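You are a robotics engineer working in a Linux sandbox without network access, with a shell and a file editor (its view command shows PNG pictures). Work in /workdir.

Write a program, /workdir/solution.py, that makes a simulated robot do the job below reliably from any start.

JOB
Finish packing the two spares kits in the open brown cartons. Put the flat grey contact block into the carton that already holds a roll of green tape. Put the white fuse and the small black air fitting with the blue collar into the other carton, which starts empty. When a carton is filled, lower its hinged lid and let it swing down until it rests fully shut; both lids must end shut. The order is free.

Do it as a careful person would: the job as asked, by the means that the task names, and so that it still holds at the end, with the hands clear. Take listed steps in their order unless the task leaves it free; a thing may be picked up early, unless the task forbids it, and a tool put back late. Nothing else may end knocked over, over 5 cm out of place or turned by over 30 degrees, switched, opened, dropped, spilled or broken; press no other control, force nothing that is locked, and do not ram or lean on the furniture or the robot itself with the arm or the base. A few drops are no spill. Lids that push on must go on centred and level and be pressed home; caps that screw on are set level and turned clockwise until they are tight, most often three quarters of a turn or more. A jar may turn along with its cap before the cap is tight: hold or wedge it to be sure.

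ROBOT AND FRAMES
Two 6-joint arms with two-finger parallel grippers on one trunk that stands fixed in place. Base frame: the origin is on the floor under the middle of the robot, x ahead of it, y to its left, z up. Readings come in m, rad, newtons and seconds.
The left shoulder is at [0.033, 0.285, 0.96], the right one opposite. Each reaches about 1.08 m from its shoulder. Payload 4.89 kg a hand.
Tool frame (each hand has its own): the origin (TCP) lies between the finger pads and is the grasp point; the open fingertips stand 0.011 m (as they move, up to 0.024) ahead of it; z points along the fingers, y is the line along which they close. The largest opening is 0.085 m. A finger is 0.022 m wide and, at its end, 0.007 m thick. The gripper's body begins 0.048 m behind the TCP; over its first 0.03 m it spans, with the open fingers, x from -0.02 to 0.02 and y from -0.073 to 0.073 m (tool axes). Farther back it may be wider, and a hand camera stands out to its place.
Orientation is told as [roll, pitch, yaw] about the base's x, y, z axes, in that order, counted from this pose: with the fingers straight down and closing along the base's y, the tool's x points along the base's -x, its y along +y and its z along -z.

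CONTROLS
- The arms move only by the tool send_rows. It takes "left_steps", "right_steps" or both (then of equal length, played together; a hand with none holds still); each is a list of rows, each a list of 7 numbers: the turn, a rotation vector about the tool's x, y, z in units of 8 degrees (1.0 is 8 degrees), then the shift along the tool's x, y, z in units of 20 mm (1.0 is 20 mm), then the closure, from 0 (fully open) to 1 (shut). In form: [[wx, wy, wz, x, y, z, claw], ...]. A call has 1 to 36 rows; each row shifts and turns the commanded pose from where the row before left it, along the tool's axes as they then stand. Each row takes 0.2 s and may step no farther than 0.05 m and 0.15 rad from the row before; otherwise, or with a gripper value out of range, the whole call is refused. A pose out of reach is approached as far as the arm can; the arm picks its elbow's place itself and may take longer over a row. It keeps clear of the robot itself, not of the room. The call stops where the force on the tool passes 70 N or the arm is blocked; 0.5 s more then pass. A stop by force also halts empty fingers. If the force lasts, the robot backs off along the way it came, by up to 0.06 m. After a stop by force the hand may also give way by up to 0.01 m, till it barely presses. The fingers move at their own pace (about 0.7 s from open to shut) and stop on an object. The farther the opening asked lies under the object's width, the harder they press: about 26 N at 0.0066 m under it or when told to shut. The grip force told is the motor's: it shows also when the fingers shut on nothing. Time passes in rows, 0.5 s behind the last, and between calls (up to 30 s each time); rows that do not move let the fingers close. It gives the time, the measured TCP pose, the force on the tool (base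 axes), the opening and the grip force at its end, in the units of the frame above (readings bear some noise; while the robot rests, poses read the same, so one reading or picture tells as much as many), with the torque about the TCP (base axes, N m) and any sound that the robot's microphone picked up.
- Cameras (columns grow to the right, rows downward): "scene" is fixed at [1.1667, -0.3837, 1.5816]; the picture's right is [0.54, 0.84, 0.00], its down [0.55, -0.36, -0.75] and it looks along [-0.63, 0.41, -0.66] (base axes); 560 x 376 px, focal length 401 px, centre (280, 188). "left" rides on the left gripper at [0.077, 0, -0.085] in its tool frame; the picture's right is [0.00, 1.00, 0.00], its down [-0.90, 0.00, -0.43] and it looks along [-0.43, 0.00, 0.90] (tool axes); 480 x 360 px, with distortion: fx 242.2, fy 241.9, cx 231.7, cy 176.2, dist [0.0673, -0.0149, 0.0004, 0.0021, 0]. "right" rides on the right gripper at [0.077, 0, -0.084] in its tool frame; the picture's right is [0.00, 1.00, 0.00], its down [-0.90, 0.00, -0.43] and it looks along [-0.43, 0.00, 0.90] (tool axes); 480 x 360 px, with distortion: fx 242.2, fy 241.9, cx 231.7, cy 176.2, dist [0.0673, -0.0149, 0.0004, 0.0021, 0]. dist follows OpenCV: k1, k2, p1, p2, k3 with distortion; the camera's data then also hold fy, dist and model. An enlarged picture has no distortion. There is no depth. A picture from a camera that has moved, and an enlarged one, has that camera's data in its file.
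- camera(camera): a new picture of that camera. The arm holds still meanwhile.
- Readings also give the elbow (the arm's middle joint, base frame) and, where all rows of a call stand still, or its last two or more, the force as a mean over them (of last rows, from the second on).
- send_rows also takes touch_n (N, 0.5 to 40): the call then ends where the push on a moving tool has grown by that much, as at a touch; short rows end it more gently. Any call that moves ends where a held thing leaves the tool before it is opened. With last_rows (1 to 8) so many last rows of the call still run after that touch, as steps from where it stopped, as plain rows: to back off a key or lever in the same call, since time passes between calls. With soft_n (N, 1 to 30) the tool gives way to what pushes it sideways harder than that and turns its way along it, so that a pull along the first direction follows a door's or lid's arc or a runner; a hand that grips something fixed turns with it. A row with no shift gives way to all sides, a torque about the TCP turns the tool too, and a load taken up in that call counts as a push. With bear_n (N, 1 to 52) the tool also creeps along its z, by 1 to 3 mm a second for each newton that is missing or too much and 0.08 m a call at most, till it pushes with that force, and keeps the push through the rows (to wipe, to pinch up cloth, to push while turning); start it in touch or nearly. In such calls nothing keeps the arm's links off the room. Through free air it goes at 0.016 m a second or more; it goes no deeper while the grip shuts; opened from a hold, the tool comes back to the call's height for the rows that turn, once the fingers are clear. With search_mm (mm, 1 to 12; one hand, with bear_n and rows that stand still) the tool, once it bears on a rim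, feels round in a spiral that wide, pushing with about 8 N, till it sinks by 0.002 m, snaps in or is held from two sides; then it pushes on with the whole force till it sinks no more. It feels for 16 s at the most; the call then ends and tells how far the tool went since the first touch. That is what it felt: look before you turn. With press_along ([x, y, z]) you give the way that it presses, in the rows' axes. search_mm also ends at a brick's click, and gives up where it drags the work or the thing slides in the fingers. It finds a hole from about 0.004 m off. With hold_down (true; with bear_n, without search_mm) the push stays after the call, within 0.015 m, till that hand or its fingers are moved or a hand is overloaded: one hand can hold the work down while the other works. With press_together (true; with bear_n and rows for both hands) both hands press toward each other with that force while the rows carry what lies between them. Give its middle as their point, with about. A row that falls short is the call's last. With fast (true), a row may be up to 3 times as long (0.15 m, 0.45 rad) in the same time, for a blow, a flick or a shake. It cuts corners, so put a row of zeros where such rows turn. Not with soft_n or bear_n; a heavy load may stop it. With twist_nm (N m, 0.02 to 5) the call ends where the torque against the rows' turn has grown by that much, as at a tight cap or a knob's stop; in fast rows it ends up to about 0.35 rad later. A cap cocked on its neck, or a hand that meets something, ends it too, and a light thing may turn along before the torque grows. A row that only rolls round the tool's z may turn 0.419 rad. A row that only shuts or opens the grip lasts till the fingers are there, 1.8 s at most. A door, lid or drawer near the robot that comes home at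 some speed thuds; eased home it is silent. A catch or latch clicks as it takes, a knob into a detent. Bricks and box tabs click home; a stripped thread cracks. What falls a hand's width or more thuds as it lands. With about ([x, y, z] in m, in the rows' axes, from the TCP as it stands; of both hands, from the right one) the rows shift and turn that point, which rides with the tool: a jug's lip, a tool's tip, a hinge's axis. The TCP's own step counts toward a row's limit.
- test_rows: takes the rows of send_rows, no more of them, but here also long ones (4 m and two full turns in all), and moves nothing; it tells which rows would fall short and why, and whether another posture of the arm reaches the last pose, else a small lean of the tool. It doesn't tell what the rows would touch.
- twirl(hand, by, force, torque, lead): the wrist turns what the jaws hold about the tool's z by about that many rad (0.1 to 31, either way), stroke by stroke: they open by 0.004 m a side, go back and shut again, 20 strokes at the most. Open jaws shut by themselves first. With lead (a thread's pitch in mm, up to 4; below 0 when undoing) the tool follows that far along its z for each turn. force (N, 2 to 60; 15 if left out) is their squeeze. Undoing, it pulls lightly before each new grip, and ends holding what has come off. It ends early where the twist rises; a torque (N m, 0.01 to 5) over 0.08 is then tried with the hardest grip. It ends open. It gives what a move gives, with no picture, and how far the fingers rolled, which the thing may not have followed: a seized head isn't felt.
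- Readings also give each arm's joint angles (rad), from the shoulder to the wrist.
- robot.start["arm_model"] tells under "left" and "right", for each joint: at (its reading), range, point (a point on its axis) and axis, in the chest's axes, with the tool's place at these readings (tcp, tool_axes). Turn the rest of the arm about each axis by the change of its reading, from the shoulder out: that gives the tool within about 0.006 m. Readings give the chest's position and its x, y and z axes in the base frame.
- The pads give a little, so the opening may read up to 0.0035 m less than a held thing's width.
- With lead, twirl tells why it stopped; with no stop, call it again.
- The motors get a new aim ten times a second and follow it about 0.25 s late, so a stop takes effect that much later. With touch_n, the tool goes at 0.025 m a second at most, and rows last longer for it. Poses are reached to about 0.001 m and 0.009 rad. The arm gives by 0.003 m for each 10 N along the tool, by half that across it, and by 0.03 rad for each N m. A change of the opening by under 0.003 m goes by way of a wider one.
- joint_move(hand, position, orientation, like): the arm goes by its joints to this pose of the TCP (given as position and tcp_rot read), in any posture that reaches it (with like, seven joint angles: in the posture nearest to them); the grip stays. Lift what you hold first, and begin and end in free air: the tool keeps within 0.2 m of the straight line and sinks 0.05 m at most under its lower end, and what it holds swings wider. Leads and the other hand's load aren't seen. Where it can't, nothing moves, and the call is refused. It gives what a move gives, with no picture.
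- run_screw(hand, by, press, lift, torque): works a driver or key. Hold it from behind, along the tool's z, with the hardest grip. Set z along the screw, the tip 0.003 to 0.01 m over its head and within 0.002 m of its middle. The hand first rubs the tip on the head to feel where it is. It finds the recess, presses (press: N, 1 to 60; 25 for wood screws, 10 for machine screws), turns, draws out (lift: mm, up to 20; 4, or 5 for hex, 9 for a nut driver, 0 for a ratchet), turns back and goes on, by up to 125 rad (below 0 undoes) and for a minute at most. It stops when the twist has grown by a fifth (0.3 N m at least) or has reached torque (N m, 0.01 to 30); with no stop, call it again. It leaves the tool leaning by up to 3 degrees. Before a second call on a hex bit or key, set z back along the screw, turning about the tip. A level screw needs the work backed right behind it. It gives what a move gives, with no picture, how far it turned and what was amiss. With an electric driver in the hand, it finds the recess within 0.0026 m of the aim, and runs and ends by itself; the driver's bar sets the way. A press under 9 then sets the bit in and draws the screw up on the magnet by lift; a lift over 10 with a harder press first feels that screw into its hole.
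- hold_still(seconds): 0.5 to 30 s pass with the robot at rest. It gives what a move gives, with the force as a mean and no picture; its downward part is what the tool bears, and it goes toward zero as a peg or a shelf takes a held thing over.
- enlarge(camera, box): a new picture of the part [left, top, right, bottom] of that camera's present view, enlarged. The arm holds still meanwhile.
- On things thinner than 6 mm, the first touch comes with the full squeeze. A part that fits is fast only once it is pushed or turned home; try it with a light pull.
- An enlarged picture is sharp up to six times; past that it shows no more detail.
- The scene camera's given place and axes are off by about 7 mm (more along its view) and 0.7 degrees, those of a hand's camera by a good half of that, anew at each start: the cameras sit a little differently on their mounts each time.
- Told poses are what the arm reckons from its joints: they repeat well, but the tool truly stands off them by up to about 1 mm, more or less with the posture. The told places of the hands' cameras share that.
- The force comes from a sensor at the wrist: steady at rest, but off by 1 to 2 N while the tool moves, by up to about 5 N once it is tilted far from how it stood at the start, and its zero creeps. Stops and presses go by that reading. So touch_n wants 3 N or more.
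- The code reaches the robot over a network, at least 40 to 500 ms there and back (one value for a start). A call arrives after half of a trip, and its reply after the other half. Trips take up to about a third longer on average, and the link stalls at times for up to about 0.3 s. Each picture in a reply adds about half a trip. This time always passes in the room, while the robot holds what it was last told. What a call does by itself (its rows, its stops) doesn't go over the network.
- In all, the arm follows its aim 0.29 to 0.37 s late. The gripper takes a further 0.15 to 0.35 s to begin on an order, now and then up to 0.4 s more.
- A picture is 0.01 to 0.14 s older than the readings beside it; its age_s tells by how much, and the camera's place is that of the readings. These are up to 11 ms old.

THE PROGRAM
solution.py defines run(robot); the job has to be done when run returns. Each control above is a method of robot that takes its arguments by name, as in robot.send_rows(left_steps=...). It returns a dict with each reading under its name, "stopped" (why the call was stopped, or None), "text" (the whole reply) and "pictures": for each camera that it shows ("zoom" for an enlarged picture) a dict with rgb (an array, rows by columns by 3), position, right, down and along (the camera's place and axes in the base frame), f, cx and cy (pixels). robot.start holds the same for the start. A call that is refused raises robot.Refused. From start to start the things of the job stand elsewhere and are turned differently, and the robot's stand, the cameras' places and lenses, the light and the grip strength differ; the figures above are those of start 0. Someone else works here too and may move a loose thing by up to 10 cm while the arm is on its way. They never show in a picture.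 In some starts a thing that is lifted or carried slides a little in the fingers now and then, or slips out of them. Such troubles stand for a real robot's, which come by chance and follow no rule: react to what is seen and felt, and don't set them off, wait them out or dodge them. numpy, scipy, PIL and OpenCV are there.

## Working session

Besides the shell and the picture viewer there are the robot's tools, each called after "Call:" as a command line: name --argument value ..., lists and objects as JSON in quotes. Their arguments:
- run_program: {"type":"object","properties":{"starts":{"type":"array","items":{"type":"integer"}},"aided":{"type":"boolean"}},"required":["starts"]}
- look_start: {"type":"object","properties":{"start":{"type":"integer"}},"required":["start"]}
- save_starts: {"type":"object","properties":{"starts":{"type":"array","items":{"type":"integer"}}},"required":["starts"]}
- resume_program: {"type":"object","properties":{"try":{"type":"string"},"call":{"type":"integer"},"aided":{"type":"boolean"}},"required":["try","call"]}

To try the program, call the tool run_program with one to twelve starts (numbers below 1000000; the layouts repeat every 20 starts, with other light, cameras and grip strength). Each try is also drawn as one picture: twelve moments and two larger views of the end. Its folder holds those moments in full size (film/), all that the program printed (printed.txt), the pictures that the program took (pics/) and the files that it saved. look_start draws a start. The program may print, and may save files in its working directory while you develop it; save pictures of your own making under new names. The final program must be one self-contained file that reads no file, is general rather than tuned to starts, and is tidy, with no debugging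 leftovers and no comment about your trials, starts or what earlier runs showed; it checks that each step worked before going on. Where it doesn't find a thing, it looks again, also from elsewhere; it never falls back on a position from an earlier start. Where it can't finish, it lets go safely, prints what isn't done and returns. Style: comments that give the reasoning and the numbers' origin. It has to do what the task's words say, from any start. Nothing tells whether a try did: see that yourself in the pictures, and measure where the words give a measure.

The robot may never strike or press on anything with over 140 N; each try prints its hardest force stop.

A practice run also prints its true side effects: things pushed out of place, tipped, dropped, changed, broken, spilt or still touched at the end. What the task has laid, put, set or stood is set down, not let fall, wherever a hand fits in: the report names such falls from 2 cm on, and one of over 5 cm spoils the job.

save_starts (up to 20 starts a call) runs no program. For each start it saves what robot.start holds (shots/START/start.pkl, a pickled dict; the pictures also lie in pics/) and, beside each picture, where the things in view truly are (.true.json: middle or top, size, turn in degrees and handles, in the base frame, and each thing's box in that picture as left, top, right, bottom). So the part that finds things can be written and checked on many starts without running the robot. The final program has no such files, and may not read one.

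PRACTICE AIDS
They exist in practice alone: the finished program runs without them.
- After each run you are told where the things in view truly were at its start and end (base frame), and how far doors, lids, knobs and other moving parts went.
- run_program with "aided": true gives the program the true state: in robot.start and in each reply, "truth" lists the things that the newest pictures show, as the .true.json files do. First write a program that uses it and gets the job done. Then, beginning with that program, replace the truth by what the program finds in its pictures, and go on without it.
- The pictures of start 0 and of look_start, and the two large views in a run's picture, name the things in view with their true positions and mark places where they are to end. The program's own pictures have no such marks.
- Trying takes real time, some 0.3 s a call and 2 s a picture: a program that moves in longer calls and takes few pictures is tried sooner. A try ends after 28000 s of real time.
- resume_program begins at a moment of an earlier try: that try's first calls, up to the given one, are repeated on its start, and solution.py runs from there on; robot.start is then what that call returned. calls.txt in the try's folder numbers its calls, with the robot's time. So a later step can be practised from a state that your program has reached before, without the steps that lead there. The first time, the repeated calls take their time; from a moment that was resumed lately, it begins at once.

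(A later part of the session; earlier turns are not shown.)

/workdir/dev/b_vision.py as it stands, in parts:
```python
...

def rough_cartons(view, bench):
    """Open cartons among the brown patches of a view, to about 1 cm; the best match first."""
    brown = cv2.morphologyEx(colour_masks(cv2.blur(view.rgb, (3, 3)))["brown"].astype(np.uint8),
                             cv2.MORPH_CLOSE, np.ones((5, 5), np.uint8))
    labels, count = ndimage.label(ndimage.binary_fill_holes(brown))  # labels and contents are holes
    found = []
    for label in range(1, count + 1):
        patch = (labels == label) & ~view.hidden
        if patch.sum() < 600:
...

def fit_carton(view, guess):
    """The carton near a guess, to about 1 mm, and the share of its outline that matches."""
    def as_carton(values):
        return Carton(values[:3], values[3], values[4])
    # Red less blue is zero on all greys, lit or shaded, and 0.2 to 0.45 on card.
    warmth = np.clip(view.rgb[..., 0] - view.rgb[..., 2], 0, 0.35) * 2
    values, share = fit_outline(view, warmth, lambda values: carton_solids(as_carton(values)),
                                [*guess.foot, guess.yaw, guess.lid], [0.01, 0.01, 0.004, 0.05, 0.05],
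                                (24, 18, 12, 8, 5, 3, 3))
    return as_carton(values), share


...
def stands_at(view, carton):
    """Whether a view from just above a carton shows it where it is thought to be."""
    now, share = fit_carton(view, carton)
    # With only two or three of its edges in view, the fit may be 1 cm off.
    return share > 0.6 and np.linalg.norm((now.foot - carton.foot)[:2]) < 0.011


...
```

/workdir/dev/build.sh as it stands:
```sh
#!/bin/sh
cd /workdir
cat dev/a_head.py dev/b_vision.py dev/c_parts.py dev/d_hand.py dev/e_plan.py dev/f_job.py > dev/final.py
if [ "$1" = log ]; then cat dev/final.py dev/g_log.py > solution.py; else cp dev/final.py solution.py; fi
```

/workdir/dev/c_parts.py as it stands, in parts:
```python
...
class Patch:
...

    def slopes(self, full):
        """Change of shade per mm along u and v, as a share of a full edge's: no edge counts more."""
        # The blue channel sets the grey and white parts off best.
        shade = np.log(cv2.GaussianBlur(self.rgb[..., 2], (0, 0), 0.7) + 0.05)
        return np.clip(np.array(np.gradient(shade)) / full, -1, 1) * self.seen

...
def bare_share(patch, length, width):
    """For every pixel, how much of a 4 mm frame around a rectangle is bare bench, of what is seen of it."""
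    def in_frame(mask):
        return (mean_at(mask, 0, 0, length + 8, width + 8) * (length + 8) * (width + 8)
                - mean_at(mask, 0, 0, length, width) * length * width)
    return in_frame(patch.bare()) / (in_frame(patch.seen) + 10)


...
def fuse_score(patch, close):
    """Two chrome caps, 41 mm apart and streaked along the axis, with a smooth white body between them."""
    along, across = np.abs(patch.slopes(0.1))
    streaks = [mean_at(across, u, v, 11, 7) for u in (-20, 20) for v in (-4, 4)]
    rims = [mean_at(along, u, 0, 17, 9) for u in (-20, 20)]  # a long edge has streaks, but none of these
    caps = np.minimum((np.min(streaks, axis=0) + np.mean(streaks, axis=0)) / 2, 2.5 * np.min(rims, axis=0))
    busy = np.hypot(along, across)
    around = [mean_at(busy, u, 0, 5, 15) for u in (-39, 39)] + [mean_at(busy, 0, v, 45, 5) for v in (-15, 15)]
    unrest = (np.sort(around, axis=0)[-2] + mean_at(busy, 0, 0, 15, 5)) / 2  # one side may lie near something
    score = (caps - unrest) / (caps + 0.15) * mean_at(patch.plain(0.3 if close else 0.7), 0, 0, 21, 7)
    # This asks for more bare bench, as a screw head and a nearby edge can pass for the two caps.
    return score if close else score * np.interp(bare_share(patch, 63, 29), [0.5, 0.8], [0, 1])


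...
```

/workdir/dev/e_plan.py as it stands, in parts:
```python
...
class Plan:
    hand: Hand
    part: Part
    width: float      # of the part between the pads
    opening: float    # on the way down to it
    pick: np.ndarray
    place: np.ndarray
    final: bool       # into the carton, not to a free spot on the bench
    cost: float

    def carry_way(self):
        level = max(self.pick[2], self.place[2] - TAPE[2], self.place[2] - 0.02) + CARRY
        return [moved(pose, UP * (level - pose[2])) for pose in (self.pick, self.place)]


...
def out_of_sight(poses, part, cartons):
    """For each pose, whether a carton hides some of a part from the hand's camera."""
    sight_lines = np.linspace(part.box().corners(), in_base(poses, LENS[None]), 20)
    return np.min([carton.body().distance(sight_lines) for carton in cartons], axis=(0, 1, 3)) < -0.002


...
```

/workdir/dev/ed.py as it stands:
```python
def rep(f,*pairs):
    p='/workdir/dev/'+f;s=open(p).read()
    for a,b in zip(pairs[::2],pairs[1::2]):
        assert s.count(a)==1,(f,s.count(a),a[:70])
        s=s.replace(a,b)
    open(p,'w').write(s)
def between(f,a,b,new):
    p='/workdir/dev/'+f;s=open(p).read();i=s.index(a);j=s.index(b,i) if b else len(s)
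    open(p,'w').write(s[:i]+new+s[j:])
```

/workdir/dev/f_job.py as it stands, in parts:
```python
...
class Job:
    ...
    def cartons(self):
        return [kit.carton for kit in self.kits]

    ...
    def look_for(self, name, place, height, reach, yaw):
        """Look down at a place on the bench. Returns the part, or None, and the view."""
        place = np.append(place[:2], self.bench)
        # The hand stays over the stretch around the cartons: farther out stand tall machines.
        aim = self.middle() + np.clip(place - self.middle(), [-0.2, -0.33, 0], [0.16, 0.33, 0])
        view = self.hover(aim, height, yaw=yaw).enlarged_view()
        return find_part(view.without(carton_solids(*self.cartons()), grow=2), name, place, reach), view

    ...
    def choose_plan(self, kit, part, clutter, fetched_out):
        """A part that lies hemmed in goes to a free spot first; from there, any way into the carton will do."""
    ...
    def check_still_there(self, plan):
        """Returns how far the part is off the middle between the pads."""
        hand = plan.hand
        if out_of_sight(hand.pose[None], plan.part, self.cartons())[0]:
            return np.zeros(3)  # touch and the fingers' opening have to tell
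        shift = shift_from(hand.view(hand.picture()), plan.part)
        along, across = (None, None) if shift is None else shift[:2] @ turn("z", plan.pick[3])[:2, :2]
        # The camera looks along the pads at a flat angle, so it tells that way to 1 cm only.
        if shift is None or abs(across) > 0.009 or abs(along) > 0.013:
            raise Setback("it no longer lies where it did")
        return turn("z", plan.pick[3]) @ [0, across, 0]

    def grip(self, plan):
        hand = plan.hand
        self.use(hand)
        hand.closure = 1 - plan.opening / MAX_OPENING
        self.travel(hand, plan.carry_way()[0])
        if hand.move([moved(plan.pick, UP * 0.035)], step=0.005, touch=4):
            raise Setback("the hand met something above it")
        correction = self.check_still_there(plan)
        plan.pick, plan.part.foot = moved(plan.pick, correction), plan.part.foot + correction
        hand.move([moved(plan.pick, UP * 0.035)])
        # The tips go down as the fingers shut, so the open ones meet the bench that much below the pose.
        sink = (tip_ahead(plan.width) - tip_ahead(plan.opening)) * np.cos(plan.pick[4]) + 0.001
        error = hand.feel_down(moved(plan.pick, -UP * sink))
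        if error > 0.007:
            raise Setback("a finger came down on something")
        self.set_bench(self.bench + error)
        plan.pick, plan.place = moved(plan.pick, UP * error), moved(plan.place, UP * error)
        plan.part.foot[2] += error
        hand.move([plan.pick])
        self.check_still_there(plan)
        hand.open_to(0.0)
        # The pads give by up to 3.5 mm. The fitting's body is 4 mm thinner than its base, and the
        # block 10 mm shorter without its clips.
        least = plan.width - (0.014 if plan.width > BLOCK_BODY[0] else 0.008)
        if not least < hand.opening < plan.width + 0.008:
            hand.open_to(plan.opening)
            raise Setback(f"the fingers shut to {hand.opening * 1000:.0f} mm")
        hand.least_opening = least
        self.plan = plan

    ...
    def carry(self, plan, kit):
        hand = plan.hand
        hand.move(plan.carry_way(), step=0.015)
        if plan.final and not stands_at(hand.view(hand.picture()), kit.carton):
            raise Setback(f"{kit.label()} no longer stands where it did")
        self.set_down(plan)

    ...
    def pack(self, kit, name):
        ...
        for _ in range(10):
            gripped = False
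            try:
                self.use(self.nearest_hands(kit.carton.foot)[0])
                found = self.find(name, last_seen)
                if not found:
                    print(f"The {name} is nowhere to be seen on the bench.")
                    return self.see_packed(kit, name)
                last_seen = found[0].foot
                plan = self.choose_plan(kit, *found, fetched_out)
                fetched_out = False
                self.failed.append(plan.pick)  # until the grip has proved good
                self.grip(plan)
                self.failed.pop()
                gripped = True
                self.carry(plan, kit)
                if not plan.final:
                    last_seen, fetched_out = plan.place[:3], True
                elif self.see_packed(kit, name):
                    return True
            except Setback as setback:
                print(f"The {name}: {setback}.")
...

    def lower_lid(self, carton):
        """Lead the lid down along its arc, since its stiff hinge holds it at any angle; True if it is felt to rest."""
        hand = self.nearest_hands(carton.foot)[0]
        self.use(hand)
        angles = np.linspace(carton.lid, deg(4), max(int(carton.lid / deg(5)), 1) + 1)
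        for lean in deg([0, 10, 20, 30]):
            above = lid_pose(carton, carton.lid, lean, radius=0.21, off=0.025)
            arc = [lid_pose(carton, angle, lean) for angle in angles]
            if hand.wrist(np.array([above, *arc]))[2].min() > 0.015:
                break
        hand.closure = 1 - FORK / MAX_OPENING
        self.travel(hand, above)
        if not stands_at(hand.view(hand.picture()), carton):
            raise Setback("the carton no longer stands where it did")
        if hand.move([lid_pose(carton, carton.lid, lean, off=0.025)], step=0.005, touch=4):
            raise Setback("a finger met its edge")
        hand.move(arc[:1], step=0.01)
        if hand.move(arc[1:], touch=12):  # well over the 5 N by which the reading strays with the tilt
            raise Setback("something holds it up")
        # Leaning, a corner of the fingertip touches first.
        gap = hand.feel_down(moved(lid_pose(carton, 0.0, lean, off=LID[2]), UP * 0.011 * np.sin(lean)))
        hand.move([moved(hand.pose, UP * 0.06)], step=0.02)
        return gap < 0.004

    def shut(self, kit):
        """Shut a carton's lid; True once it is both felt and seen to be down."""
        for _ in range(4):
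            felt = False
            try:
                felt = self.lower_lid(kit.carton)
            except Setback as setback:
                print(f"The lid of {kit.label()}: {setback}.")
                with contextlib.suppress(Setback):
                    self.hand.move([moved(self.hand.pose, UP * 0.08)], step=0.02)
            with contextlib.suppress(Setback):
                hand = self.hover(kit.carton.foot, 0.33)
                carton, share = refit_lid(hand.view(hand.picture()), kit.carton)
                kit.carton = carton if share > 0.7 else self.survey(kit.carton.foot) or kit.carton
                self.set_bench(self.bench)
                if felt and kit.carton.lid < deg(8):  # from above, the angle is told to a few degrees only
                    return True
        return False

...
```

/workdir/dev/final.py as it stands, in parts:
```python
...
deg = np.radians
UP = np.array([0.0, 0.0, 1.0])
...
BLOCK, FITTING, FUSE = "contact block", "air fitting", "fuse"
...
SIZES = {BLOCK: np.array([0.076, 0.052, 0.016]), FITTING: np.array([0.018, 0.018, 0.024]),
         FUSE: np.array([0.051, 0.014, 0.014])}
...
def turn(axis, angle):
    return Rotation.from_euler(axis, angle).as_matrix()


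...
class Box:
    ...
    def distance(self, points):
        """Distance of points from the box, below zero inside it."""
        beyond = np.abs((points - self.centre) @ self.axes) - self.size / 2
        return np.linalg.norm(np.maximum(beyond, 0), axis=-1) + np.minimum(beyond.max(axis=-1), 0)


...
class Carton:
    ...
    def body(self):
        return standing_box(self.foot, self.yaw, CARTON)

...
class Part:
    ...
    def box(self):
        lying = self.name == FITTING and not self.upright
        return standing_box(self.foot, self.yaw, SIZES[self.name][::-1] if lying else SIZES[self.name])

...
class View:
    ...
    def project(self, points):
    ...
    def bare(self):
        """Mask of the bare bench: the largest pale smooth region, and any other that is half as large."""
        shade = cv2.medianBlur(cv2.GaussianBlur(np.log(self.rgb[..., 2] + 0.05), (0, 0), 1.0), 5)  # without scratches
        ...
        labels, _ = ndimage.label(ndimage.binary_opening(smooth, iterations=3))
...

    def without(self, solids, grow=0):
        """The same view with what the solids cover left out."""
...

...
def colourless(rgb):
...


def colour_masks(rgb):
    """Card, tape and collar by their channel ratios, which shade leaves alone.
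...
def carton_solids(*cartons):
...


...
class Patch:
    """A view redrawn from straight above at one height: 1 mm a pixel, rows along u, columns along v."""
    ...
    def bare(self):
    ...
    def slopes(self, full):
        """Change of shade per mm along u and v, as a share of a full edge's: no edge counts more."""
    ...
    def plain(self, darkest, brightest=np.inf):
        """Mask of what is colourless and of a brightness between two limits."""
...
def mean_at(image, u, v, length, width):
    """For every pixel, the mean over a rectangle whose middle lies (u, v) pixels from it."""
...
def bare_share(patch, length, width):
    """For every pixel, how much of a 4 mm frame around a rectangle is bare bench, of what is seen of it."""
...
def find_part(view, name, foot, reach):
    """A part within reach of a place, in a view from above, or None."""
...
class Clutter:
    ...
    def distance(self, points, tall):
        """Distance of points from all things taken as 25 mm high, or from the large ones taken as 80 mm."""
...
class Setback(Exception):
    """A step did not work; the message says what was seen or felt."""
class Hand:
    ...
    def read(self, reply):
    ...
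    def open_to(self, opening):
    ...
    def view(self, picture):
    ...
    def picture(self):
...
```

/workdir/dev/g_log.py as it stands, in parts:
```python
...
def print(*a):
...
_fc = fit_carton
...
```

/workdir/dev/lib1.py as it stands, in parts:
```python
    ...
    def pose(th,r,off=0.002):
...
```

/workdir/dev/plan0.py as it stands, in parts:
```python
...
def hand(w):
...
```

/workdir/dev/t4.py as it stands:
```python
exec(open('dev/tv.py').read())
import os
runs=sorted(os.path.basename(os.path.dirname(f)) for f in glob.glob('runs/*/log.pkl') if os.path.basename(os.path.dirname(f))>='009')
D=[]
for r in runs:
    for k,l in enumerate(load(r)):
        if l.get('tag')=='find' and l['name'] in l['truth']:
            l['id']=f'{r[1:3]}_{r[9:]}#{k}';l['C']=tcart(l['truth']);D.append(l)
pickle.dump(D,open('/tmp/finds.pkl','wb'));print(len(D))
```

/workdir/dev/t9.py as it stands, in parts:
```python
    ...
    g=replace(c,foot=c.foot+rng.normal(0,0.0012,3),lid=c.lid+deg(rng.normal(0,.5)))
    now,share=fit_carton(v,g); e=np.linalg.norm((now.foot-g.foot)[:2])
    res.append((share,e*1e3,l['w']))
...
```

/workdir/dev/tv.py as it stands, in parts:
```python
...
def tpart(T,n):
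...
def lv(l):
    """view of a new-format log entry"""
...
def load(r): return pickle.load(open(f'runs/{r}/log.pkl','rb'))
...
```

View /workdir/dev/v.png

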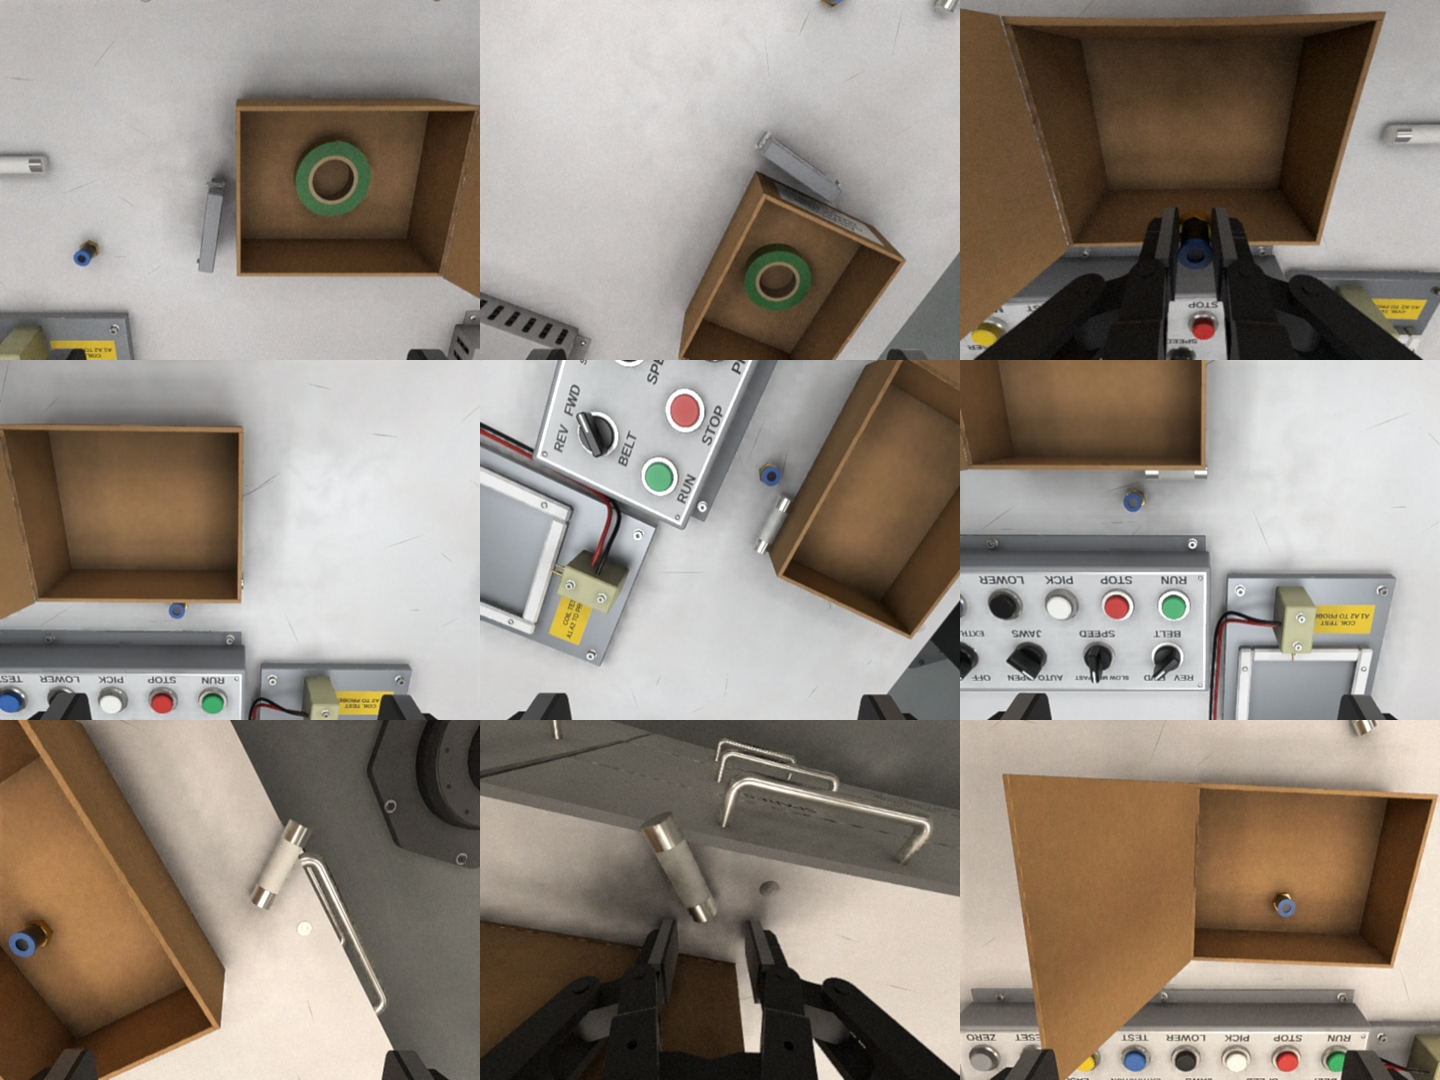

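```bash
cd /workdir && python3 dev/t4.py && cat > dev/t7.py <<'E'
exec(open('dev/tv.py').read())
D=pickle.load(open('/tmp/finds.pkl','rb'));R={n:[] for n in SIZES};_ms=match_shape;SC=[0]
def match_shape(*a,**k):
    r=_ms(*a,**k);SC.append(r[0]);return r
want=sys.argv[2].split(',');out=[]
for i,l in list(enumerate(D))[int(sys.argv[1])::2]:
    n=l['name']
    if not any(w in n for w in want): continue
    rng=np.random.default_rng(i);C=[replace(c,foot=c.foot+[*rng.normal(0,.002,2),0]) for c in l['C']]
    t=tpart(l['truth'],n);t.foot[2]=.8;v0=lv(l)
    v=without_cartons(v0,C) if 'without_cartons' in globals() else v0.without(carton_solids(*C),2)
    pts=t.foot+UP*.007+np.linspace(-.45,.45,5)[:,None]*turn('z',t.yaw)[:,0]*t.box().size[0];px=v.project(pts)
    hid=v0.without(carton_solids(*l['C'])).hidden
    inview=bool((px>8).all() and (px<np.array(v.shape[::-1])-8).all() and np.abs(t.foot-l['foot'])[:2].max()<l['reach']-.01 and not hid[px[:,1].astype(int),px[:,0].astype(int)].any())
    p=find_part(v,n,l['foot'],l['reach']);e=None if p is None else np.linalg.norm((p.foot-t.foot)[:2])*1e3
    wall=min([c.body().distance(pts).min() for c in l['C']]+[1])
    out.append((i,l['id'],n,l['reach'],inview,e,SC[-1],wall))
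pickle.dump(out,open(f'/tmp/o{sys.argv[1]}.pkl','wb'))
E
cat > dev/t7.sh <<'E'
#!/bin/sh
cd /workdir; export OMP_NUM_THREADS=1 OPENBLAS_NUM_THREADS=1
python3 dev/t7.py 0 $1 & python3 dev/t7.py 1 $1; wait
python3 - <<'F'
import pickle,numpy as np
O=sorted(pickle.load(open('/tmp/o0.pkl','rb'))+pickle.load(open('/tmp/o1.pkl','rb')))
for n in {o[2] for o in O}:
    S=[o for o in O if o[2]==n]
    ok=[o for o in S if o[5] is not None and o[5]<7]
    print(n,len(S),'ok',len(ok),'score',np.percentile([o[6] for o in ok],[0,5,25,50]).round(2),'err',np.percentile([o[5] for o in ok],[50,95]).round(1),'near wall',np.percentile([o[6] for o in ok if o[7]<.015] or [0],[0,25,50,100]).round(2))
    print(' missed',' '.join('%s(%d,w%d)'%(o[1],o[6]*100,o[7]*1e3) for o in S if o[4] and o[5] is None))
    print(' false',' '.join('%s(%d,e%d)'%(o[1],o[6]*100,o[5]) for o in S if o[5] is not None and o[5]>=7))
    print(' top false scores',np.sort([o[6] for o in S if not o[4] and o[5] is None])[-8:].round(2))
F
E
chmod +x dev/t7.sh; time dev/t7.sh fuse,block
```

```text
662
fuse 318 ok 134 score [0.42 0.55 0.6  0.63] err [2.3 4.5] near wall [0.42 0.55 0.58 0.66]
 missed 13_54#47(32,w13) 17_120#56(20,w4) 17_120#58(34,w4) 17_120#60(27,w4) 17_120#65(20,w4) 17_120#66(21,w4) 17_120#67(34,w4) 17_120#71(23,w4) 17_120#73(25,w4) 17_120#81(33,w4) 17_122#40(28,w18) 17_125#123(25,w7) 17_125#125(19,w7) 17_125#129(28,w7) 17_125#131(21,w7) 17_128#56(37,w42) 17_128#59(29,w42) 17_128#60(32,w42) 17_128#63(38,w42) 17_128#66(32,w42) 17_128#75(36,w42) 17_128#78(35,w42) 17_128#79(35,w42) 17_128#80(36,w42) 17_128#81(30,w42) 17_128#82(30,w42) 17_128#85(34,w42) 17_128#94(39,w42) 17_128#97(36,w42) 17_128#98(37,w42) 17_128#99(30,w42) 17_128#100(30,w42) 17_128#103(36,w42) 17_128#112(38,w42) 17_128#115(36,w42) 17_128#116(28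,w42) 17_128#117(30,w42) 17_128#120(33,w42) 17_128#129(39,w42) 17_128#132(31,w42) 17_128#133(35,w42) 17_128#134(34,w42) 17_128#135(32,w42) 17_128#136(33,w42) 17_128#140(34,w42) 17_128#145(17,w42) 17_128#149(36,w42) 17_128#151(23,w42) 17_128#160(28,w42)
 false 17_120#91(42,e460) 17_125#119(40,e165) 17_128#58(50,e42) 17_128#96(50,e41) 17_128#114(40,e35) 17_128#131(48,e43) 17_128#152(48,e490)
 top false scores [0.36 0.36 0.36 0.37 0.37 0.38 0.38 0.39]
contact block 177 ok 140 score [0.52 0.61 0.7  0.77] err [2.1 3.8] near wall [0. 0. 0. 0.]
 missed 17_125#16(29,w17) 17_125#17(32,w17) 17_125#18(28,w17) 17_125#20(15,w17) 17_125#22(17,w17) 17_125#32(19,w17) 17_125#33(23,w17) 17_125#35(23,w17) 17_125#37(21,w17)
 false 12_54#10(61,e8)
 top false scores [0.26 0.3  0.31 0.32 0.33 0.33 0.37 0.39]
real	7m37.354s
user	14m16.798s
sys	0m30.171s
```

```bash
cd /workdir && cat > dev/t13.py <<'E'
exec(open('dev/tv.py').read())
D={l['id']:l for l in pickle.load(open('/tmp/finds.pkl','rb'))}
ims=[]
for i in '13_54#47 17_120#56 17_120#61 17_120#64 17_120#66 17_122#40 17_125#123 17_125#125 17_125#129 17_128#60 17_120#91 17_128#152'.split():
    l=D[i];t=tpart(l['truth'],FUSE);t.foot[2]=.8;v=lv(l).without(carton_solids(*l['C']),2)
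    if i in('17_120#91','17_128#152'): s,p=match_shape(v,FUSE,l['foot'],l['reach'],deg(np.arange(0,180,7.5)))
    else: s,p=match_shape(v,FUSE,t.foot,0.005,t.yaw+deg(np.arange(-12,13,4)))
    pa=Patch(v,p.foot+UP*.007,p.yaw,0.05);along,across=np.abs(pa.slopes(0.1));c=(50,50)
    busy=np.hypot(along,across)
    print(i,'%.2f'%s,'streak',np.array([mean_at(across,u,w,11,7)[c] for u in(-20,20) for w in(-4,4)]),'rim',np.array([mean_at(along,u,0,17,9)[c] for u in(-20,20)]),
     'around',np.array([mean_at(busy,u,0,5,15)[c] for u in(-39,39)]+[mean_at(busy,0,w,45,5)[c] for w in(-15,15)]),'mid %.2f plain %.2f bare %.2f'%(mean_at(busy,0,0,15,5)[c],mean_at(pa.plain(.7),0,0,21,7)[c],bare_share(pa,63,29)[c]))
    im=np.clip(pa.rgb*210,0,255);im[~pa.seen]*=[1,.6,.6];im[pa.bare()]*=[.85,1,.85];ims.append(cv2.resize(im.astype(np.uint8),(235,235),interpolation=cv2.INTER_CUBIC))
cv2.imwrite('dev/v.png',np.vstack([np.hstack(ims[k:k+6]) for k in (0,6)])[...,::-1])
E
python3 dev/t13.py
```

```text
13_54#47 0.45 streak [0.34 0.59 0.48 0.5 ] rim [0.28 0.22] around [0.14 0.1  0.   0.12] mid 0.21 plain 1.00 bare 0.83
17_120#56 0.35 streak [0.55 0.58 0.28 0.25] rim [0.33 0.15] around [0.06 0.   0.53 0.14] mid 0.16 plain 1.00 bare 0.81
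17_120#61 0.51 streak [0.42 0.47 0.52 0.53] rim [0.16 0.25] around [0.   0.05 0.15 0.67] mid 0.14 plain 1.00 bare 0.81
17_120#64 -0.24 streak [0.   0.   0.2  0.47] rim [0.   0.15] around [0.   0.07 0.04 0.34] mid 0.24 plain 0.64 bare 0.62
17_120#66 0.25 streak [0.24 0.38 0.39 0.38] rim [0.13 0.28] around [0.   0.05 0.25 0.26] mid 0.13 plain 0.97 bare 0.82
17_122#40 0.44 streak [0.86 0.48 0.42 0.62] rim [0.24 0.29] around [0.12 0.1  0.31 0.13] mid 0.21 plain 0.95 bare 0.77
17_125#123 0.29 streak [0.28 0.44 0.28 0.38] rim [0.21 0.15] around [0.03 0.29 0.   0.09] mid 0.20 plain 0.86 bare 0.78
17_125#125 0.12 streak [0.62 0.   0.52 0.01] rim [0.15 0.22] around [0.06 0.07 0.13 0.  ] mid 0.06 plain 0.43 bare 0.86
17_125#129 0.15 streak [0.68 0.   0.47 0.16] rim [0.13 0.25] around [0.06 0.03 0.07 0.  ] mid 0.12 plain 0.59 bare 0.77
17_128#60 0.29 streak [0.61 0.61 0.72 0.65] rim [0.26 0.33] around [0.14 0.1  0.2  0.41] mid 0.25 plain 1.00 bare 0.67
17_120#91 0.34 streak [0.11 0.26 0.11 0.04] rim [0.24 0.1 ] around [0.   0.03 0.   0.02] mid 0.02 plain 1.00 bare 0.96
17_128#152 0.42 streak [0.14 0.39 0.19 0.14] rim [0.28 0.21] around [0.   0.04 0.02 0.04] mid 0.04 plain 1.00 bare 0.85
```

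View /workdir/dev/v.png

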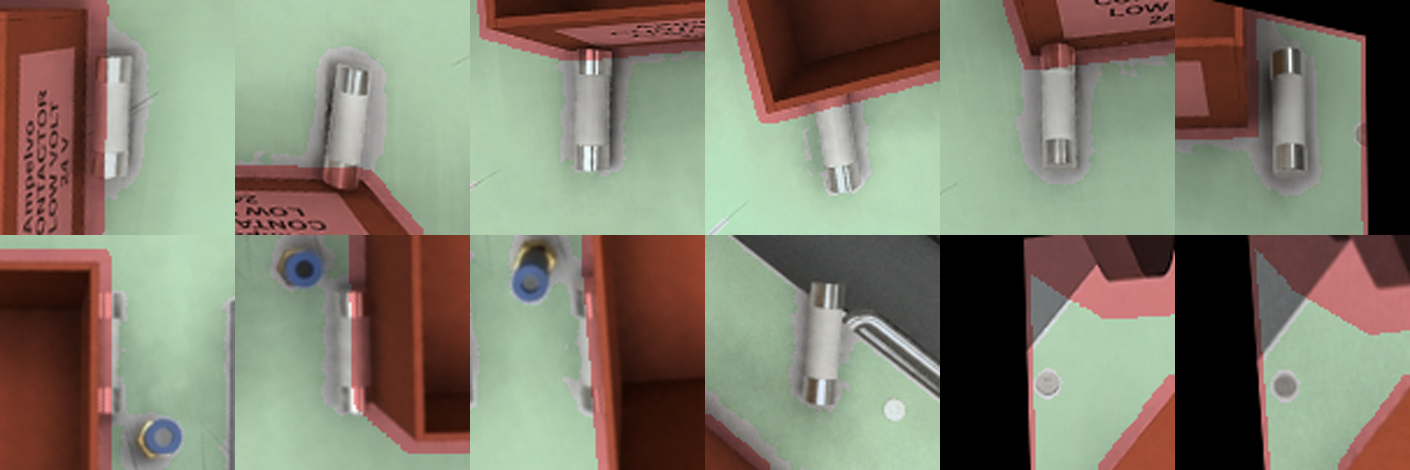

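```bash
cd /workdir && python3 - <<'E'
import sys; sys.path.insert(0,'dev')
from ed import rep, between
rep('b_vision.py','''def rough_cartons(view, bench):''','''def without_cartons(view, cartons):
    """The same view with the cartons left out, but for their lowest 2 cm, which a part may lie in front of."""
    lowest = cartons[0].foot[2] + 0.02
    return view.without([np.maximum(corners, [-np.inf, -np.inf, lowest]) for corners in carton_solids(*cartons)], grow=1)


def rough_cartons(view, bench):''')
rep('f_job.py','view.without(carton_solids(*self.cartons()), grow=2)','without_cartons(view, self.cartons())')
E
dev/build.sh log; cat > dev/t14.py <<'E'
exec(open('dev/tv.py').read())
D=pickle.load(open('/tmp/finds.pkl','rb'));A=[];n=sys.argv[1]
for i,l in enumerate(D):
    if n not in l['name'] or not l['C']: continue
    rng=np.random.default_rng(i);C=[replace(c,foot=c.foot+[*rng.normal(0,.002,2),0]) for c in l['C']]
    t=tpart(l['truth'],l['name']);t.foot[2]=.8
    pts=t.foot+UP*.014+np.linspace(-.5,.5,5)[:,None]*turn('z',t.yaw)[:,0]*t.box().size[0]
    wall=min(c.body().distance(pts).min() for c in l['C'])
    if wall>0.035: continue
    v0=lv(l);px=v0.project(pts)
    if not((px>8).all() and (px<np.array(v0.shape[::-1])-8).all()): continue
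    if min(c.body().distance(np.linspace(pts,v0.origin[None],80)).min() for c in l['C'])<0: continue
    r=[]
    for v in (v0.without(carton_solids(*C),2),without_cartons(v0,C)):
        s,p=match_shape(v,l['name'],t.foot,0.008,t.yaw+deg(np.arange(-12,13,4)));r+=[s*100,np.linalg.norm((p.foot-t.foot)[:2])*1e3]
    print('%s w%d: %d/e%d -> %d/e%d'%(l['id'],wall*1e3,*r),end=' | ')
E
python3 dev/t14.py fuse; echo; python3 dev/t14.py block
```

```text
12_54#39 w6: 60/e2 -> 47/e0 | 12_54#40 w6: 53/e3 -> 59/e1 | 12_62#60 w17: 56/e2 -> 42/e2 | 12_62#61 w17: 50/e1 -> 46/e1 | 12_64#34 w27: 66/e2 -> 66/e2 | 12_64#35 w27: 61/e2 -> 61/e2 | 12_77#66 w27: 61/e1 -> 61/e1 | 12_77#72 w25: 58/e1 -> 58/e1 | 13_54#46 w13: 52/e3 -> 19/e2 | 13_54#47 w13: 27/e2 -> 46/e2 | 13_54#49 w13: 56/e5 -> 23/e3 | 13_54#51 w13: 57/e0 -> 58/e0 | 13_54#52 w13: 63/e1 -> 62/e2 | 13_67#42 w25: 60/e1 -> 60/e1 | 13_67#43 w25: 64/e2 -> 64/e2 | 13_67#48 w10: 63/e2 -> 40/e1 | 13_67#50 w10: 58/e3 -> 24/e3 | 13_67#51 w10: 57/e3 -> 33/e2 | 13_67#52 w10: 56/e3 -> 34/e3 | 13_67#54 w10: 53/e3 -> 40/e3 | 13_67#55 w10: 66/e4 -> 66/e4 | 17_120#56 w1: 8/e4 -> 50/e1 | 17_120#57 w1: 1/e3 -> 51/e1 | 17_120#58 w1: 22/e4 -> 21/e3 | 17_120#60 w1: 28/e5 -> 32/e5 | 17_120#61 w1: 55/e1 -> 57/e2 | 17_120#65 w1: 4/e4 -> 41/e1 | 17_120#66 w1: 1/e4 -> 47/e1 | 17_120#67 w1: 20/e5 -> 21/e4 | 17_120#69 w1: 42/e4 -> 44/e3 | 17_120#71 w1: 22/e5 -> 26/e5 | 17_120#73 w1: 25/e6 -> 25/e5 | 17_120#81 w1: 33/e3 -> 52/e0 | 17_122#40 w18: 27/e2 -> 22/e2 | 17_122#41 w18: 55/e1 -> 42/e1 | 17_125#110 w7: 0/e11 -> 0/e11 | 17_125#116 w7: 25/e6 -> 26/e7 | 17_125#123 w7: 16/e8 -> 28/e6 | 17_125#125 w7: 7/e1 -> 45/e1 | 17_125#129 w7: 12/e8 -> 23/e8 | 17_125#131 w7: 8/e4 -> 35/e5 | 17_131#45 w8: 52/e2 -> 14/e1 | 17_131#46 w8: 48/e4 -> 50/e3 | 
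11_54#7 w26: 80/e4 -> 85/e3 | 11_54#8 w26: 69/e3 -> 80/e3 | 11_54#10 w26: 71/e2 -> 79/e2 | 11_54#12 w26: 72/e3 -> 74/e3 | 11_54#14 w26: 74/e3 -> 80/e2 | 11_54#16 w26: 63/e3 -> 78/e3 | 11_54#18 w26: 77/e3 -> 81/e3 | 11_54#20 w26: 78/e3 -> 84/e2 | 17_125#17 w17: 8/e7 -> 12/e8 | 17_125#18 w17: 15/e8 -> 26/e2 | 17_125#20 w17: 4/e9 -> 4/e8 | 17_125#22 w17: 10/e8 -> 11/e8 | 17_125#32 w17: 7/e7 -> 25/e6 | 17_125#33 w17: 10/e8 -> 28/e6 | 17_125#35 w17: 5/e9 -> 8/e9 | 17_125#37 w17: 13/e10 -> 18/e8 | 17_133#18 w32: 66/e2 -> 70/e2 | 17_133#19 w32: 66/e1 -> 68/e1 | 
```

```bash
cd /workdir && python3 - <<'E'
import sys; sys.path.insert(0,'dev')
from ed import rep, between
rep('c_parts.py','''    def slopes(self, full):''','''    def beside_card(self):
        """Mask of what is seen and not at a carton's foot: only that counts as a part's surroundings."""
        return self.seen & ~ndimage.maximum_filter(colour_masks(self.rgb)["brown"], 7)

    def slopes(self, full):''',
'''    return in_frame(patch.bare()) / (in_frame(patch.seen) + 10)''','''    counted = patch.beside_card()
    return in_frame(patch.bare() & counted) / (in_frame(counted) + 10)''',
'''    around = [mean_at(busy, u, 0, 5, 15) for u in (-39, 39)] + [mean_at(busy, 0, v, 45, 5) for v in (-15, 15)]
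''','''    outside = busy * patch.beside_card()
    around = [mean_at(outside, u, 0, 5, 15) for u in (-39, 39)] + [mean_at(outside, 0, v, 45, 5) for v in (-15, 15)]
''')
E
dev/build.sh log; python3 dev/t14.py fuse
```

```text
12_54#39 w6: 60/e2 -> 63/e1 | 12_54#40 w6: 53/e3 -> 59/e1 | 12_62#60 w17: 56/e2 -> 55/e2 | 12_62#61 w17: 50/e1 -> 46/e1 | 12_64#34 w27: 66/e2 -> 66/e2 | 12_64#35 w27: 61/e2 -> 61/e2 | 12_77#66 w27: 61/e1 -> 61/e1 | 12_77#72 w25: 58/e1 -> 58/e1 | 13_54#46 w13: 52/e3 -> 58/e3 | 13_54#47 w13: 27/e2 -> 47/e3 | 13_54#49 w13: 56/e5 -> 49/e4 | 13_54#51 w13: 57/e0 -> 58/e0 | 13_54#52 w13: 63/e1 -> 62/e2 | 13_67#42 w25: 60/e1 -> 60/e1 | 13_67#43 w25: 64/e2 -> 64/e2 | 13_67#48 w10: 63/e2 -> 66/e1 | 13_67#50 w10: 58/e3 -> 59/e3 | 13_67#51 w10: 57/e3 -> 63/e2 | 13_67#52 w10: 56/e3 -> 55/e3 | 13_67#54 w10: 68/e4 -> 68/e4 | 13_67#55 w10: 66/e4 -> 66/e4 | 17_120#56 w1: 8/e4 -> 53/e1 | 17_120#57 w1: 1/e3 -> 51/e1 | 17_120#58 w1: 22/e4 -> 27/e2 | 17_120#60 w1: 28/e5 -> 32/e5 | 17_120#61 w1: 55/e1 -> 58/e2 | 17_120#65 w1: 4/e4 -> 43/e1 | 17_120#66 w1: 1/e4 -> 51/e1 | 17_120#67 w1: 20/e5 -> 25/e3 | 17_120#69 w1: 42/e4 -> 44/e3 | 17_120#71 w1: 22/e5 -> 26/e5 | 17_120#73 w1: 25/e6 -> 25/e5 | 17_120#81 w1: 33/e3 -> 52/e0 | 17_122#40 w18: 34/e3 -> 33/e3 | 17_122#41 w18: 55/e1 -> 55/e1 | 17_125#110 w7: 0/e11 -> 0/e11 | 17_125#116 w7: 25/e6 -> 26/e7 | 17_125#123 w7: 16/e8 -> 28/e6 | 17_125#125 w7: 7/e1 -> 45/e1 | 17_125#129 w7: 12/e8 -> 23/e8 | 17_125#131 w7: 8/e4 -> 35/e5 | 17_131#45 w8: 52/e2 -> 50/e3 | 17_131#46 w8: 48/e4 -> 50/e3 | 
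```

```bash
cd /workdir && python3 - <<'E'
import sys; sys.path.insert(0,'dev')
from ed import rep, between
rep('b_vision.py','''def fit_carton(view, guess):
''','''def fit_carton(view, guess, reaches=(24, 18, 12, 8, 5, 3, 3)):
''','''[0.01, 0.01, 0.004, 0.05, 0.05],
                                (24, 18, 12, 8, 5, 3, 3))''','''[0.01, 0.01, 0.004, 0.05, 0.05], reaches)''',
'''    now, share = fit_carton(view, carton)
''','''    now, share = fit_carton(view, carton, (10, 7, 5, 3, 3))  # a longer search strays onto the walls' inner edges
''')
rep('g_log.py','''def fit_carton(view, guess):
    c, s = _fc(view, guess)''','''def fit_carton(view, guess, *a):
    c, s = _fc(view, guess, *a)''')
rep('e_plan.py','''    cost: float

''','''    cost: float
    look: bool = True  # check by sight on the way that the part and the carton have not been moved

''')
rep('f_job.py','''        if out_of_sight(hand.pose[None], plan.part, self.cartons())[0]:
''','''        if not plan.look or out_of_sight(hand.pose[None], plan.part, self.cartons())[0]:
''','''        if plan.final and not stands_at(''','''        if plan.final and plan.look and not stands_at(''',
'''        if not least < hand.opening < plan.width + 0.008:
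            hand.open_to(plan.opening)
            raise Setback(f"the fingers shut to {hand.opening * 1000:.0f} mm")
''','''        held = hand.opening
        if not least < held < plan.width + 0.008:
            hand.open_to(plan.opening)
            raise Setback(f"the fingers shut to {held * 1000:.0f} mm")
''','''                last_seen = found[0].foot
                plan = self.choose_plan(kit, *found, fetched_out)
                fetched_out = False
''','''                plan = self.choose_plan(kit, *found, fetched_out)
                # Found again where it was: the close views, with so much hidden, may have raised a false alarm.
                plan.look = fetched_out or last_seen is None or np.linalg.norm(plan.part.foot - last_seen) > 0.008
                last_seen, fetched_out = plan.part.foot, False
''','''    def lower_lid(self, carton):''','''    def lower_lid(self, carton, look):''',
'''        if not stands_at(hand.view(hand.picture()), carton):
            raise Setback("the carton no longer''','''        if look and not stands_at(hand.view(hand.picture()), carton):
            raise Setback("the carton no longer''',
'''        for _ in range(4):
            felt = False
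            try:
                felt = self.lower_lid(kit.carton)
''','''        for attempt in range(4):
            felt = False
            try:
                felt = self.lower_lid(kit.carton, look=attempt == 0)  # later ones follow a fresh measurement
''')
E
dev/build.sh log; python3 dev/t8.py; sed -i 's/now,share=fit_carton(v,g);/now,share=fit_carton(v,g,(10,7,5,3,3));/' dev/t9.py; python3 dev/t9.py
```

```text
184
010_start41 11 0.99 6.8 True 0.0599 [  0.08  -0.24 -19.88]
  missed 010_start41 27 0.015 373
  missed 010_start43 37 0.015 32
011_start55 27 1.0 6.6 True 0.0605 [-0.14  0.24 20.4 ]
011_start58 33 1.0 6.8 True 0.0601 [-0.72  0.25 20.8 ]
012_start62 74 0.67 7.4 True 0.0512 [-74.83  -0.23   0.11]
  missed 012_start62 74 0.015 227
012_start62 86 0.69 7.7 True 0.0508 [-74.66  -0.11  -0.06]
  missed 013_start77 17 0.015 110
[0.67 0.86 0.87 0.92 0.98] [1.95 4.06 6.68 7.67] missed 4 552
```

```bash
cd /workdir && dev/t7.sh fuse,block,fitting 2>&1 | sed 's/17_128#[0-9]*([0-9]*,w42) *//g'; dev/build.sh log; cat dev/h_drop.py >> solution.py
```

```text
contact block 177 ok 140 score [0.52 0.61 0.71 0.78] err [2.1 3.8] near wall [0. 0. 0. 0.]
 missed 17_125#16(31,w17) 17_125#17(32,w17) 17_125#18(28,w17) 17_125#20(15,w17) 17_125#22(17,w17) 17_125#32(26,w17) 17_125#33(35,w17) 17_125#35(27,w17) 17_125#37(24,w17)
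 false 12_54#10(61,e8)
 top false scores [0.26 0.31 0.32 0.33 0.33 0.35 0.37 0.43]
fuse 318 ok 140 score [0.43 0.52 0.6  0.63] err [2.3 4.5] near wall [0.43 0.51 0.55 0.67]
 missed 17_120#58(34,w4) 17_120#60(32,w4) 17_120#67(33,w4) 17_120#71(27,w4) 17_120#73(26,w4) 17_122#40(33,w18) 17_125#123(28,w7) 17_125#129(30,w7) 17_125#131(36,w7) 
 false 12_62#61(51,e93) 13_54#46(43,e44) 17_120#78(45,e629) 17_120#91(57,e614) 17_125#113(57,e667) 17_125#117(44,e677) 17_125#119(42,e165) 17_125#132(50,e675) 17_128#57(53,e695) 17_128#58(51,e42) 17_128#59(46,e44) 17_128#60(47,e42) 17_128#63(50,e43) 17_128#75(41,e44) 17_128#76(54,e695) 17_128#77(40,e40) 17_128#81(44,e44) 17_128#95(53,e694) 17_128#96(53,e43) 17_128#99(45,e46) 17_128#100(47,e42) 17_128#113(54,e694) 17_128#114(44,e35) 17_128#116(43,e45) 17_128#117(47,e42) 17_128#120(48,e46) 17_128#130(54,e688) 17_128#131(49,e44) 17_128#132(45,e45) 17_128#133(46,e44) 17_128#135(42,e39) 17_128#140(50,e45) 17_128#150(52,e691) 17_128#152(48,e490) 17_128#159(51,e682)
 top false scores [0.35 0.35 0.35 0.35 0.37 0.37 0.38 0.39]
air fitting 167 ok 146 score [0.11 0.13 0.67 0.76] err [1.3 3. ] near wall [0.52 0.68 0.76 0.94]
 missed 
 false 
 top false scores [0.84 0.84 0.84 0.84 0.84 0.84 0.86 0.9 ]
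```

```bash
cd /workdir && cat > dev/t13.py <<'E'
exec(open('dev/tv.py').read())
DD=pickle.load(open('/tmp/finds.pkl','rb'));D={l['id']:(k,l) for k,l in enumerate(DD)}
ims=[]
for i in sys.argv[1].split():
    k,l=D[i];rng=np.random.default_rng(k);C=[replace(c,foot=c.foot+[*rng.normal(0,.002,2),0]) for c in l['C']]
    v=without_cartons(lv(l),C)
    s,p=match_shape(v,FUSE,l['foot'],l['reach'],deg(np.arange(0,180,7.5)));s,p=match_shape(v,FUSE,p.foot,.005,p.yaw+deg(np.arange(-12,13,2)))
    pa=Patch(v,p.foot+UP*.007,p.yaw,0.05);along,across=np.abs(pa.slopes(0.1));c=(50,50)
    busy=np.hypot(along,across)
    print(i,'%.2f'%s,'streak',np.array([mean_at(across,u,w,11,7)[c] for u in(-20,20) for w in(-4,4)]),'rim',np.array([mean_at(along,u,0,17,9)[c] for u in(-20,20)]),
     'mid %.2f plain %.2f bare %.2f'%(mean_at(busy,0,0,15,5)[c],mean_at(pa.plain(.7),0,0,21,7)[c],bare_share(pa,63,29)[c]))
    im=np.clip(pa.rgb*210,0,255);im[~pa.seen]*=[1,.6,.6];im[pa.bare()]*=[.85,1,.85];ims.append(cv2.resize(im.astype(np.uint8),(235,235),interpolation=cv2.INTER_CUBIC))
while len(ims)%6: ims.append(ims[0]*0)
cv2.imwrite('dev/v.png',np.vstack([np.hstack(ims[k:k+6]) for k in range(0,len(ims),6)])[...,::-1])
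E
python3 dev/t13.py "12_62#61 13_54#46 17_120#78 17_120#91 17_125#113 17_125#117 17_125#119 17_125#132 17_128#57 17_128#58 17_128#130 17_128#152"
```

```text
12_62#61 0.52 streak [0.28 0.42 0.35 0.31] rim [0.4  0.31] mid 0.03 plain 1.00 bare 0.87
13_54#46 0.43 streak [0.73 0.44 0.63 0.26] rim [0.34 0.24] mid 0.20 plain 0.97 bare 0.77
17_120#78 0.45 streak [0.13 0.14 0.45 0.5 ] rim [0.13 0.38] mid 0.06 plain 1.00 bare 0.77
17_120#91 0.57 streak [0.41 0.49 0.15 0.14] rim [0.4  0.15] mid 0.02 plain 1.00 bare 0.92
17_125#113 0.57 streak [0.59 0.66 0.14 0.12] rim [0.55 0.13] mid 0.02 plain 1.00 bare 0.81
17_125#117 0.44 streak [0.14 0.1  0.67 0.58] rim [0.13 0.51] mid 0.02 plain 1.00 bare 0.73
17_125#119 0.43 streak [0.45 0.44 0.12 0.12] rim [0.44 0.09] mid 0.05 plain 0.98 bare 0.82
17_125#132 0.50 streak [0.13 0.08 0.56 0.69] rim [0.11 0.58] mid 0.02 plain 1.00 bare 0.78
17_128#57 0.54 streak [0.57 0.69 0.15 0.14] rim [0.52 0.14] mid 0.04 plain 1.00 bare 0.87
17_128#58 0.52 streak [0.67 0.87 0.2  0.16] rim [0.46 0.21] mid 0.06 plain 1.00 bare 0.88
17_128#130 0.54 streak [0.57 0.56 0.18 0.18] rim [0.63 0.17] mid 0.06 plain 1.00 bare 0.81
17_128#152 0.48 streak [0.18 0.33 0.23 0.24] rim [0.28 0.29] mid 0.04 plain 1.00 bare 0.80
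```

View /workdir/dev/v.png

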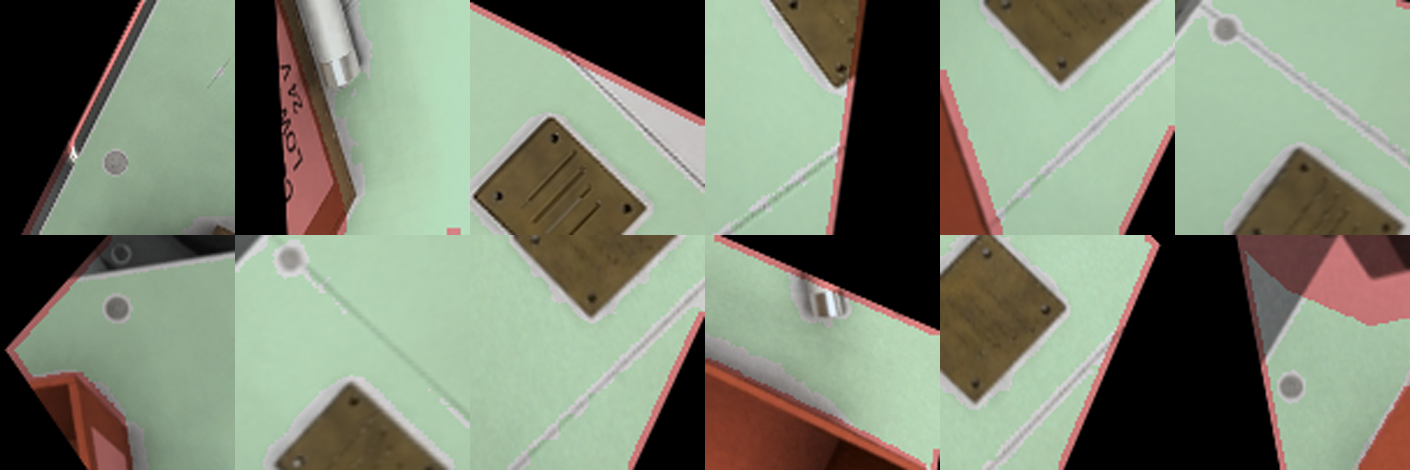

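```bash
cd /workdir && cat > dev/t15.py <<'E'
exec(open('dev/tv.py').read())
D=pickle.load(open('/tmp/finds.pkl','rb'));O=pickle.load(open('/tmp/o0.pkl','rb'))+pickle.load(open('/tmp/o1.pkl','rb'));A=[]
for o in O:
    if o[2]!=FUSE or o[5] is None or o[5]>7: continue
    l=D[o[0]];t=tpart(l['truth'],FUSE);t.foot[2]=.8;v=lv(l)
    s,p=match_shape(v,FUSE,t.foot,0.006,t.yaw+deg(np.arange(-8,9,4)))
    pa=Patch(v,p.foot+UP*.007,p.yaw,0.04);b=pa.bare()
    A.append((mean_at(b,0,0,21,9)[40,40],mean_at(b,0,0,21,15)[40,40],mean_at(colourless(pa.rgb),0,0,51,9)[40,40],o[3]))
    if A[-1][0]>.1: print(o[1],np.array(A[-1]))
A=np.array(A);print(np.percentile(A,[0,5,50,90,95,100],axis=0))
E
python3 dev/t15.py
```

```text
10_45#24 [0.88 0.63 1.   0.11]
12_77#36 [0.73 0.57 1.   0.11]
13_54#52 [0.56 0.46 1.   0.11]
13_67#54 [0.57 0.52 1.   0.19]
15_108#26 [0.83 0.67 1.   0.11]
11_54#30 [0.8  0.68 1.   0.11]
11_55#21 [0.89 0.74 1.   0.11]
11_56#21 [0.88 0.73 1.   0.11]
13_67#55 [0.63 0.52 1.   0.11]
17_122#34 [0.81 0.62 1.   0.11]
17_128#42 [0.85 0.67 1.   0.11]
[[0.   0.   0.96 0.11]
 [0.   0.   0.99 0.11]
 [0.   0.02 1.   0.11]
 [0.   0.16 1.   0.19]
 [0.73 0.58 1.   0.19]
 [0.89 0.74 1.   0.19]]
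```

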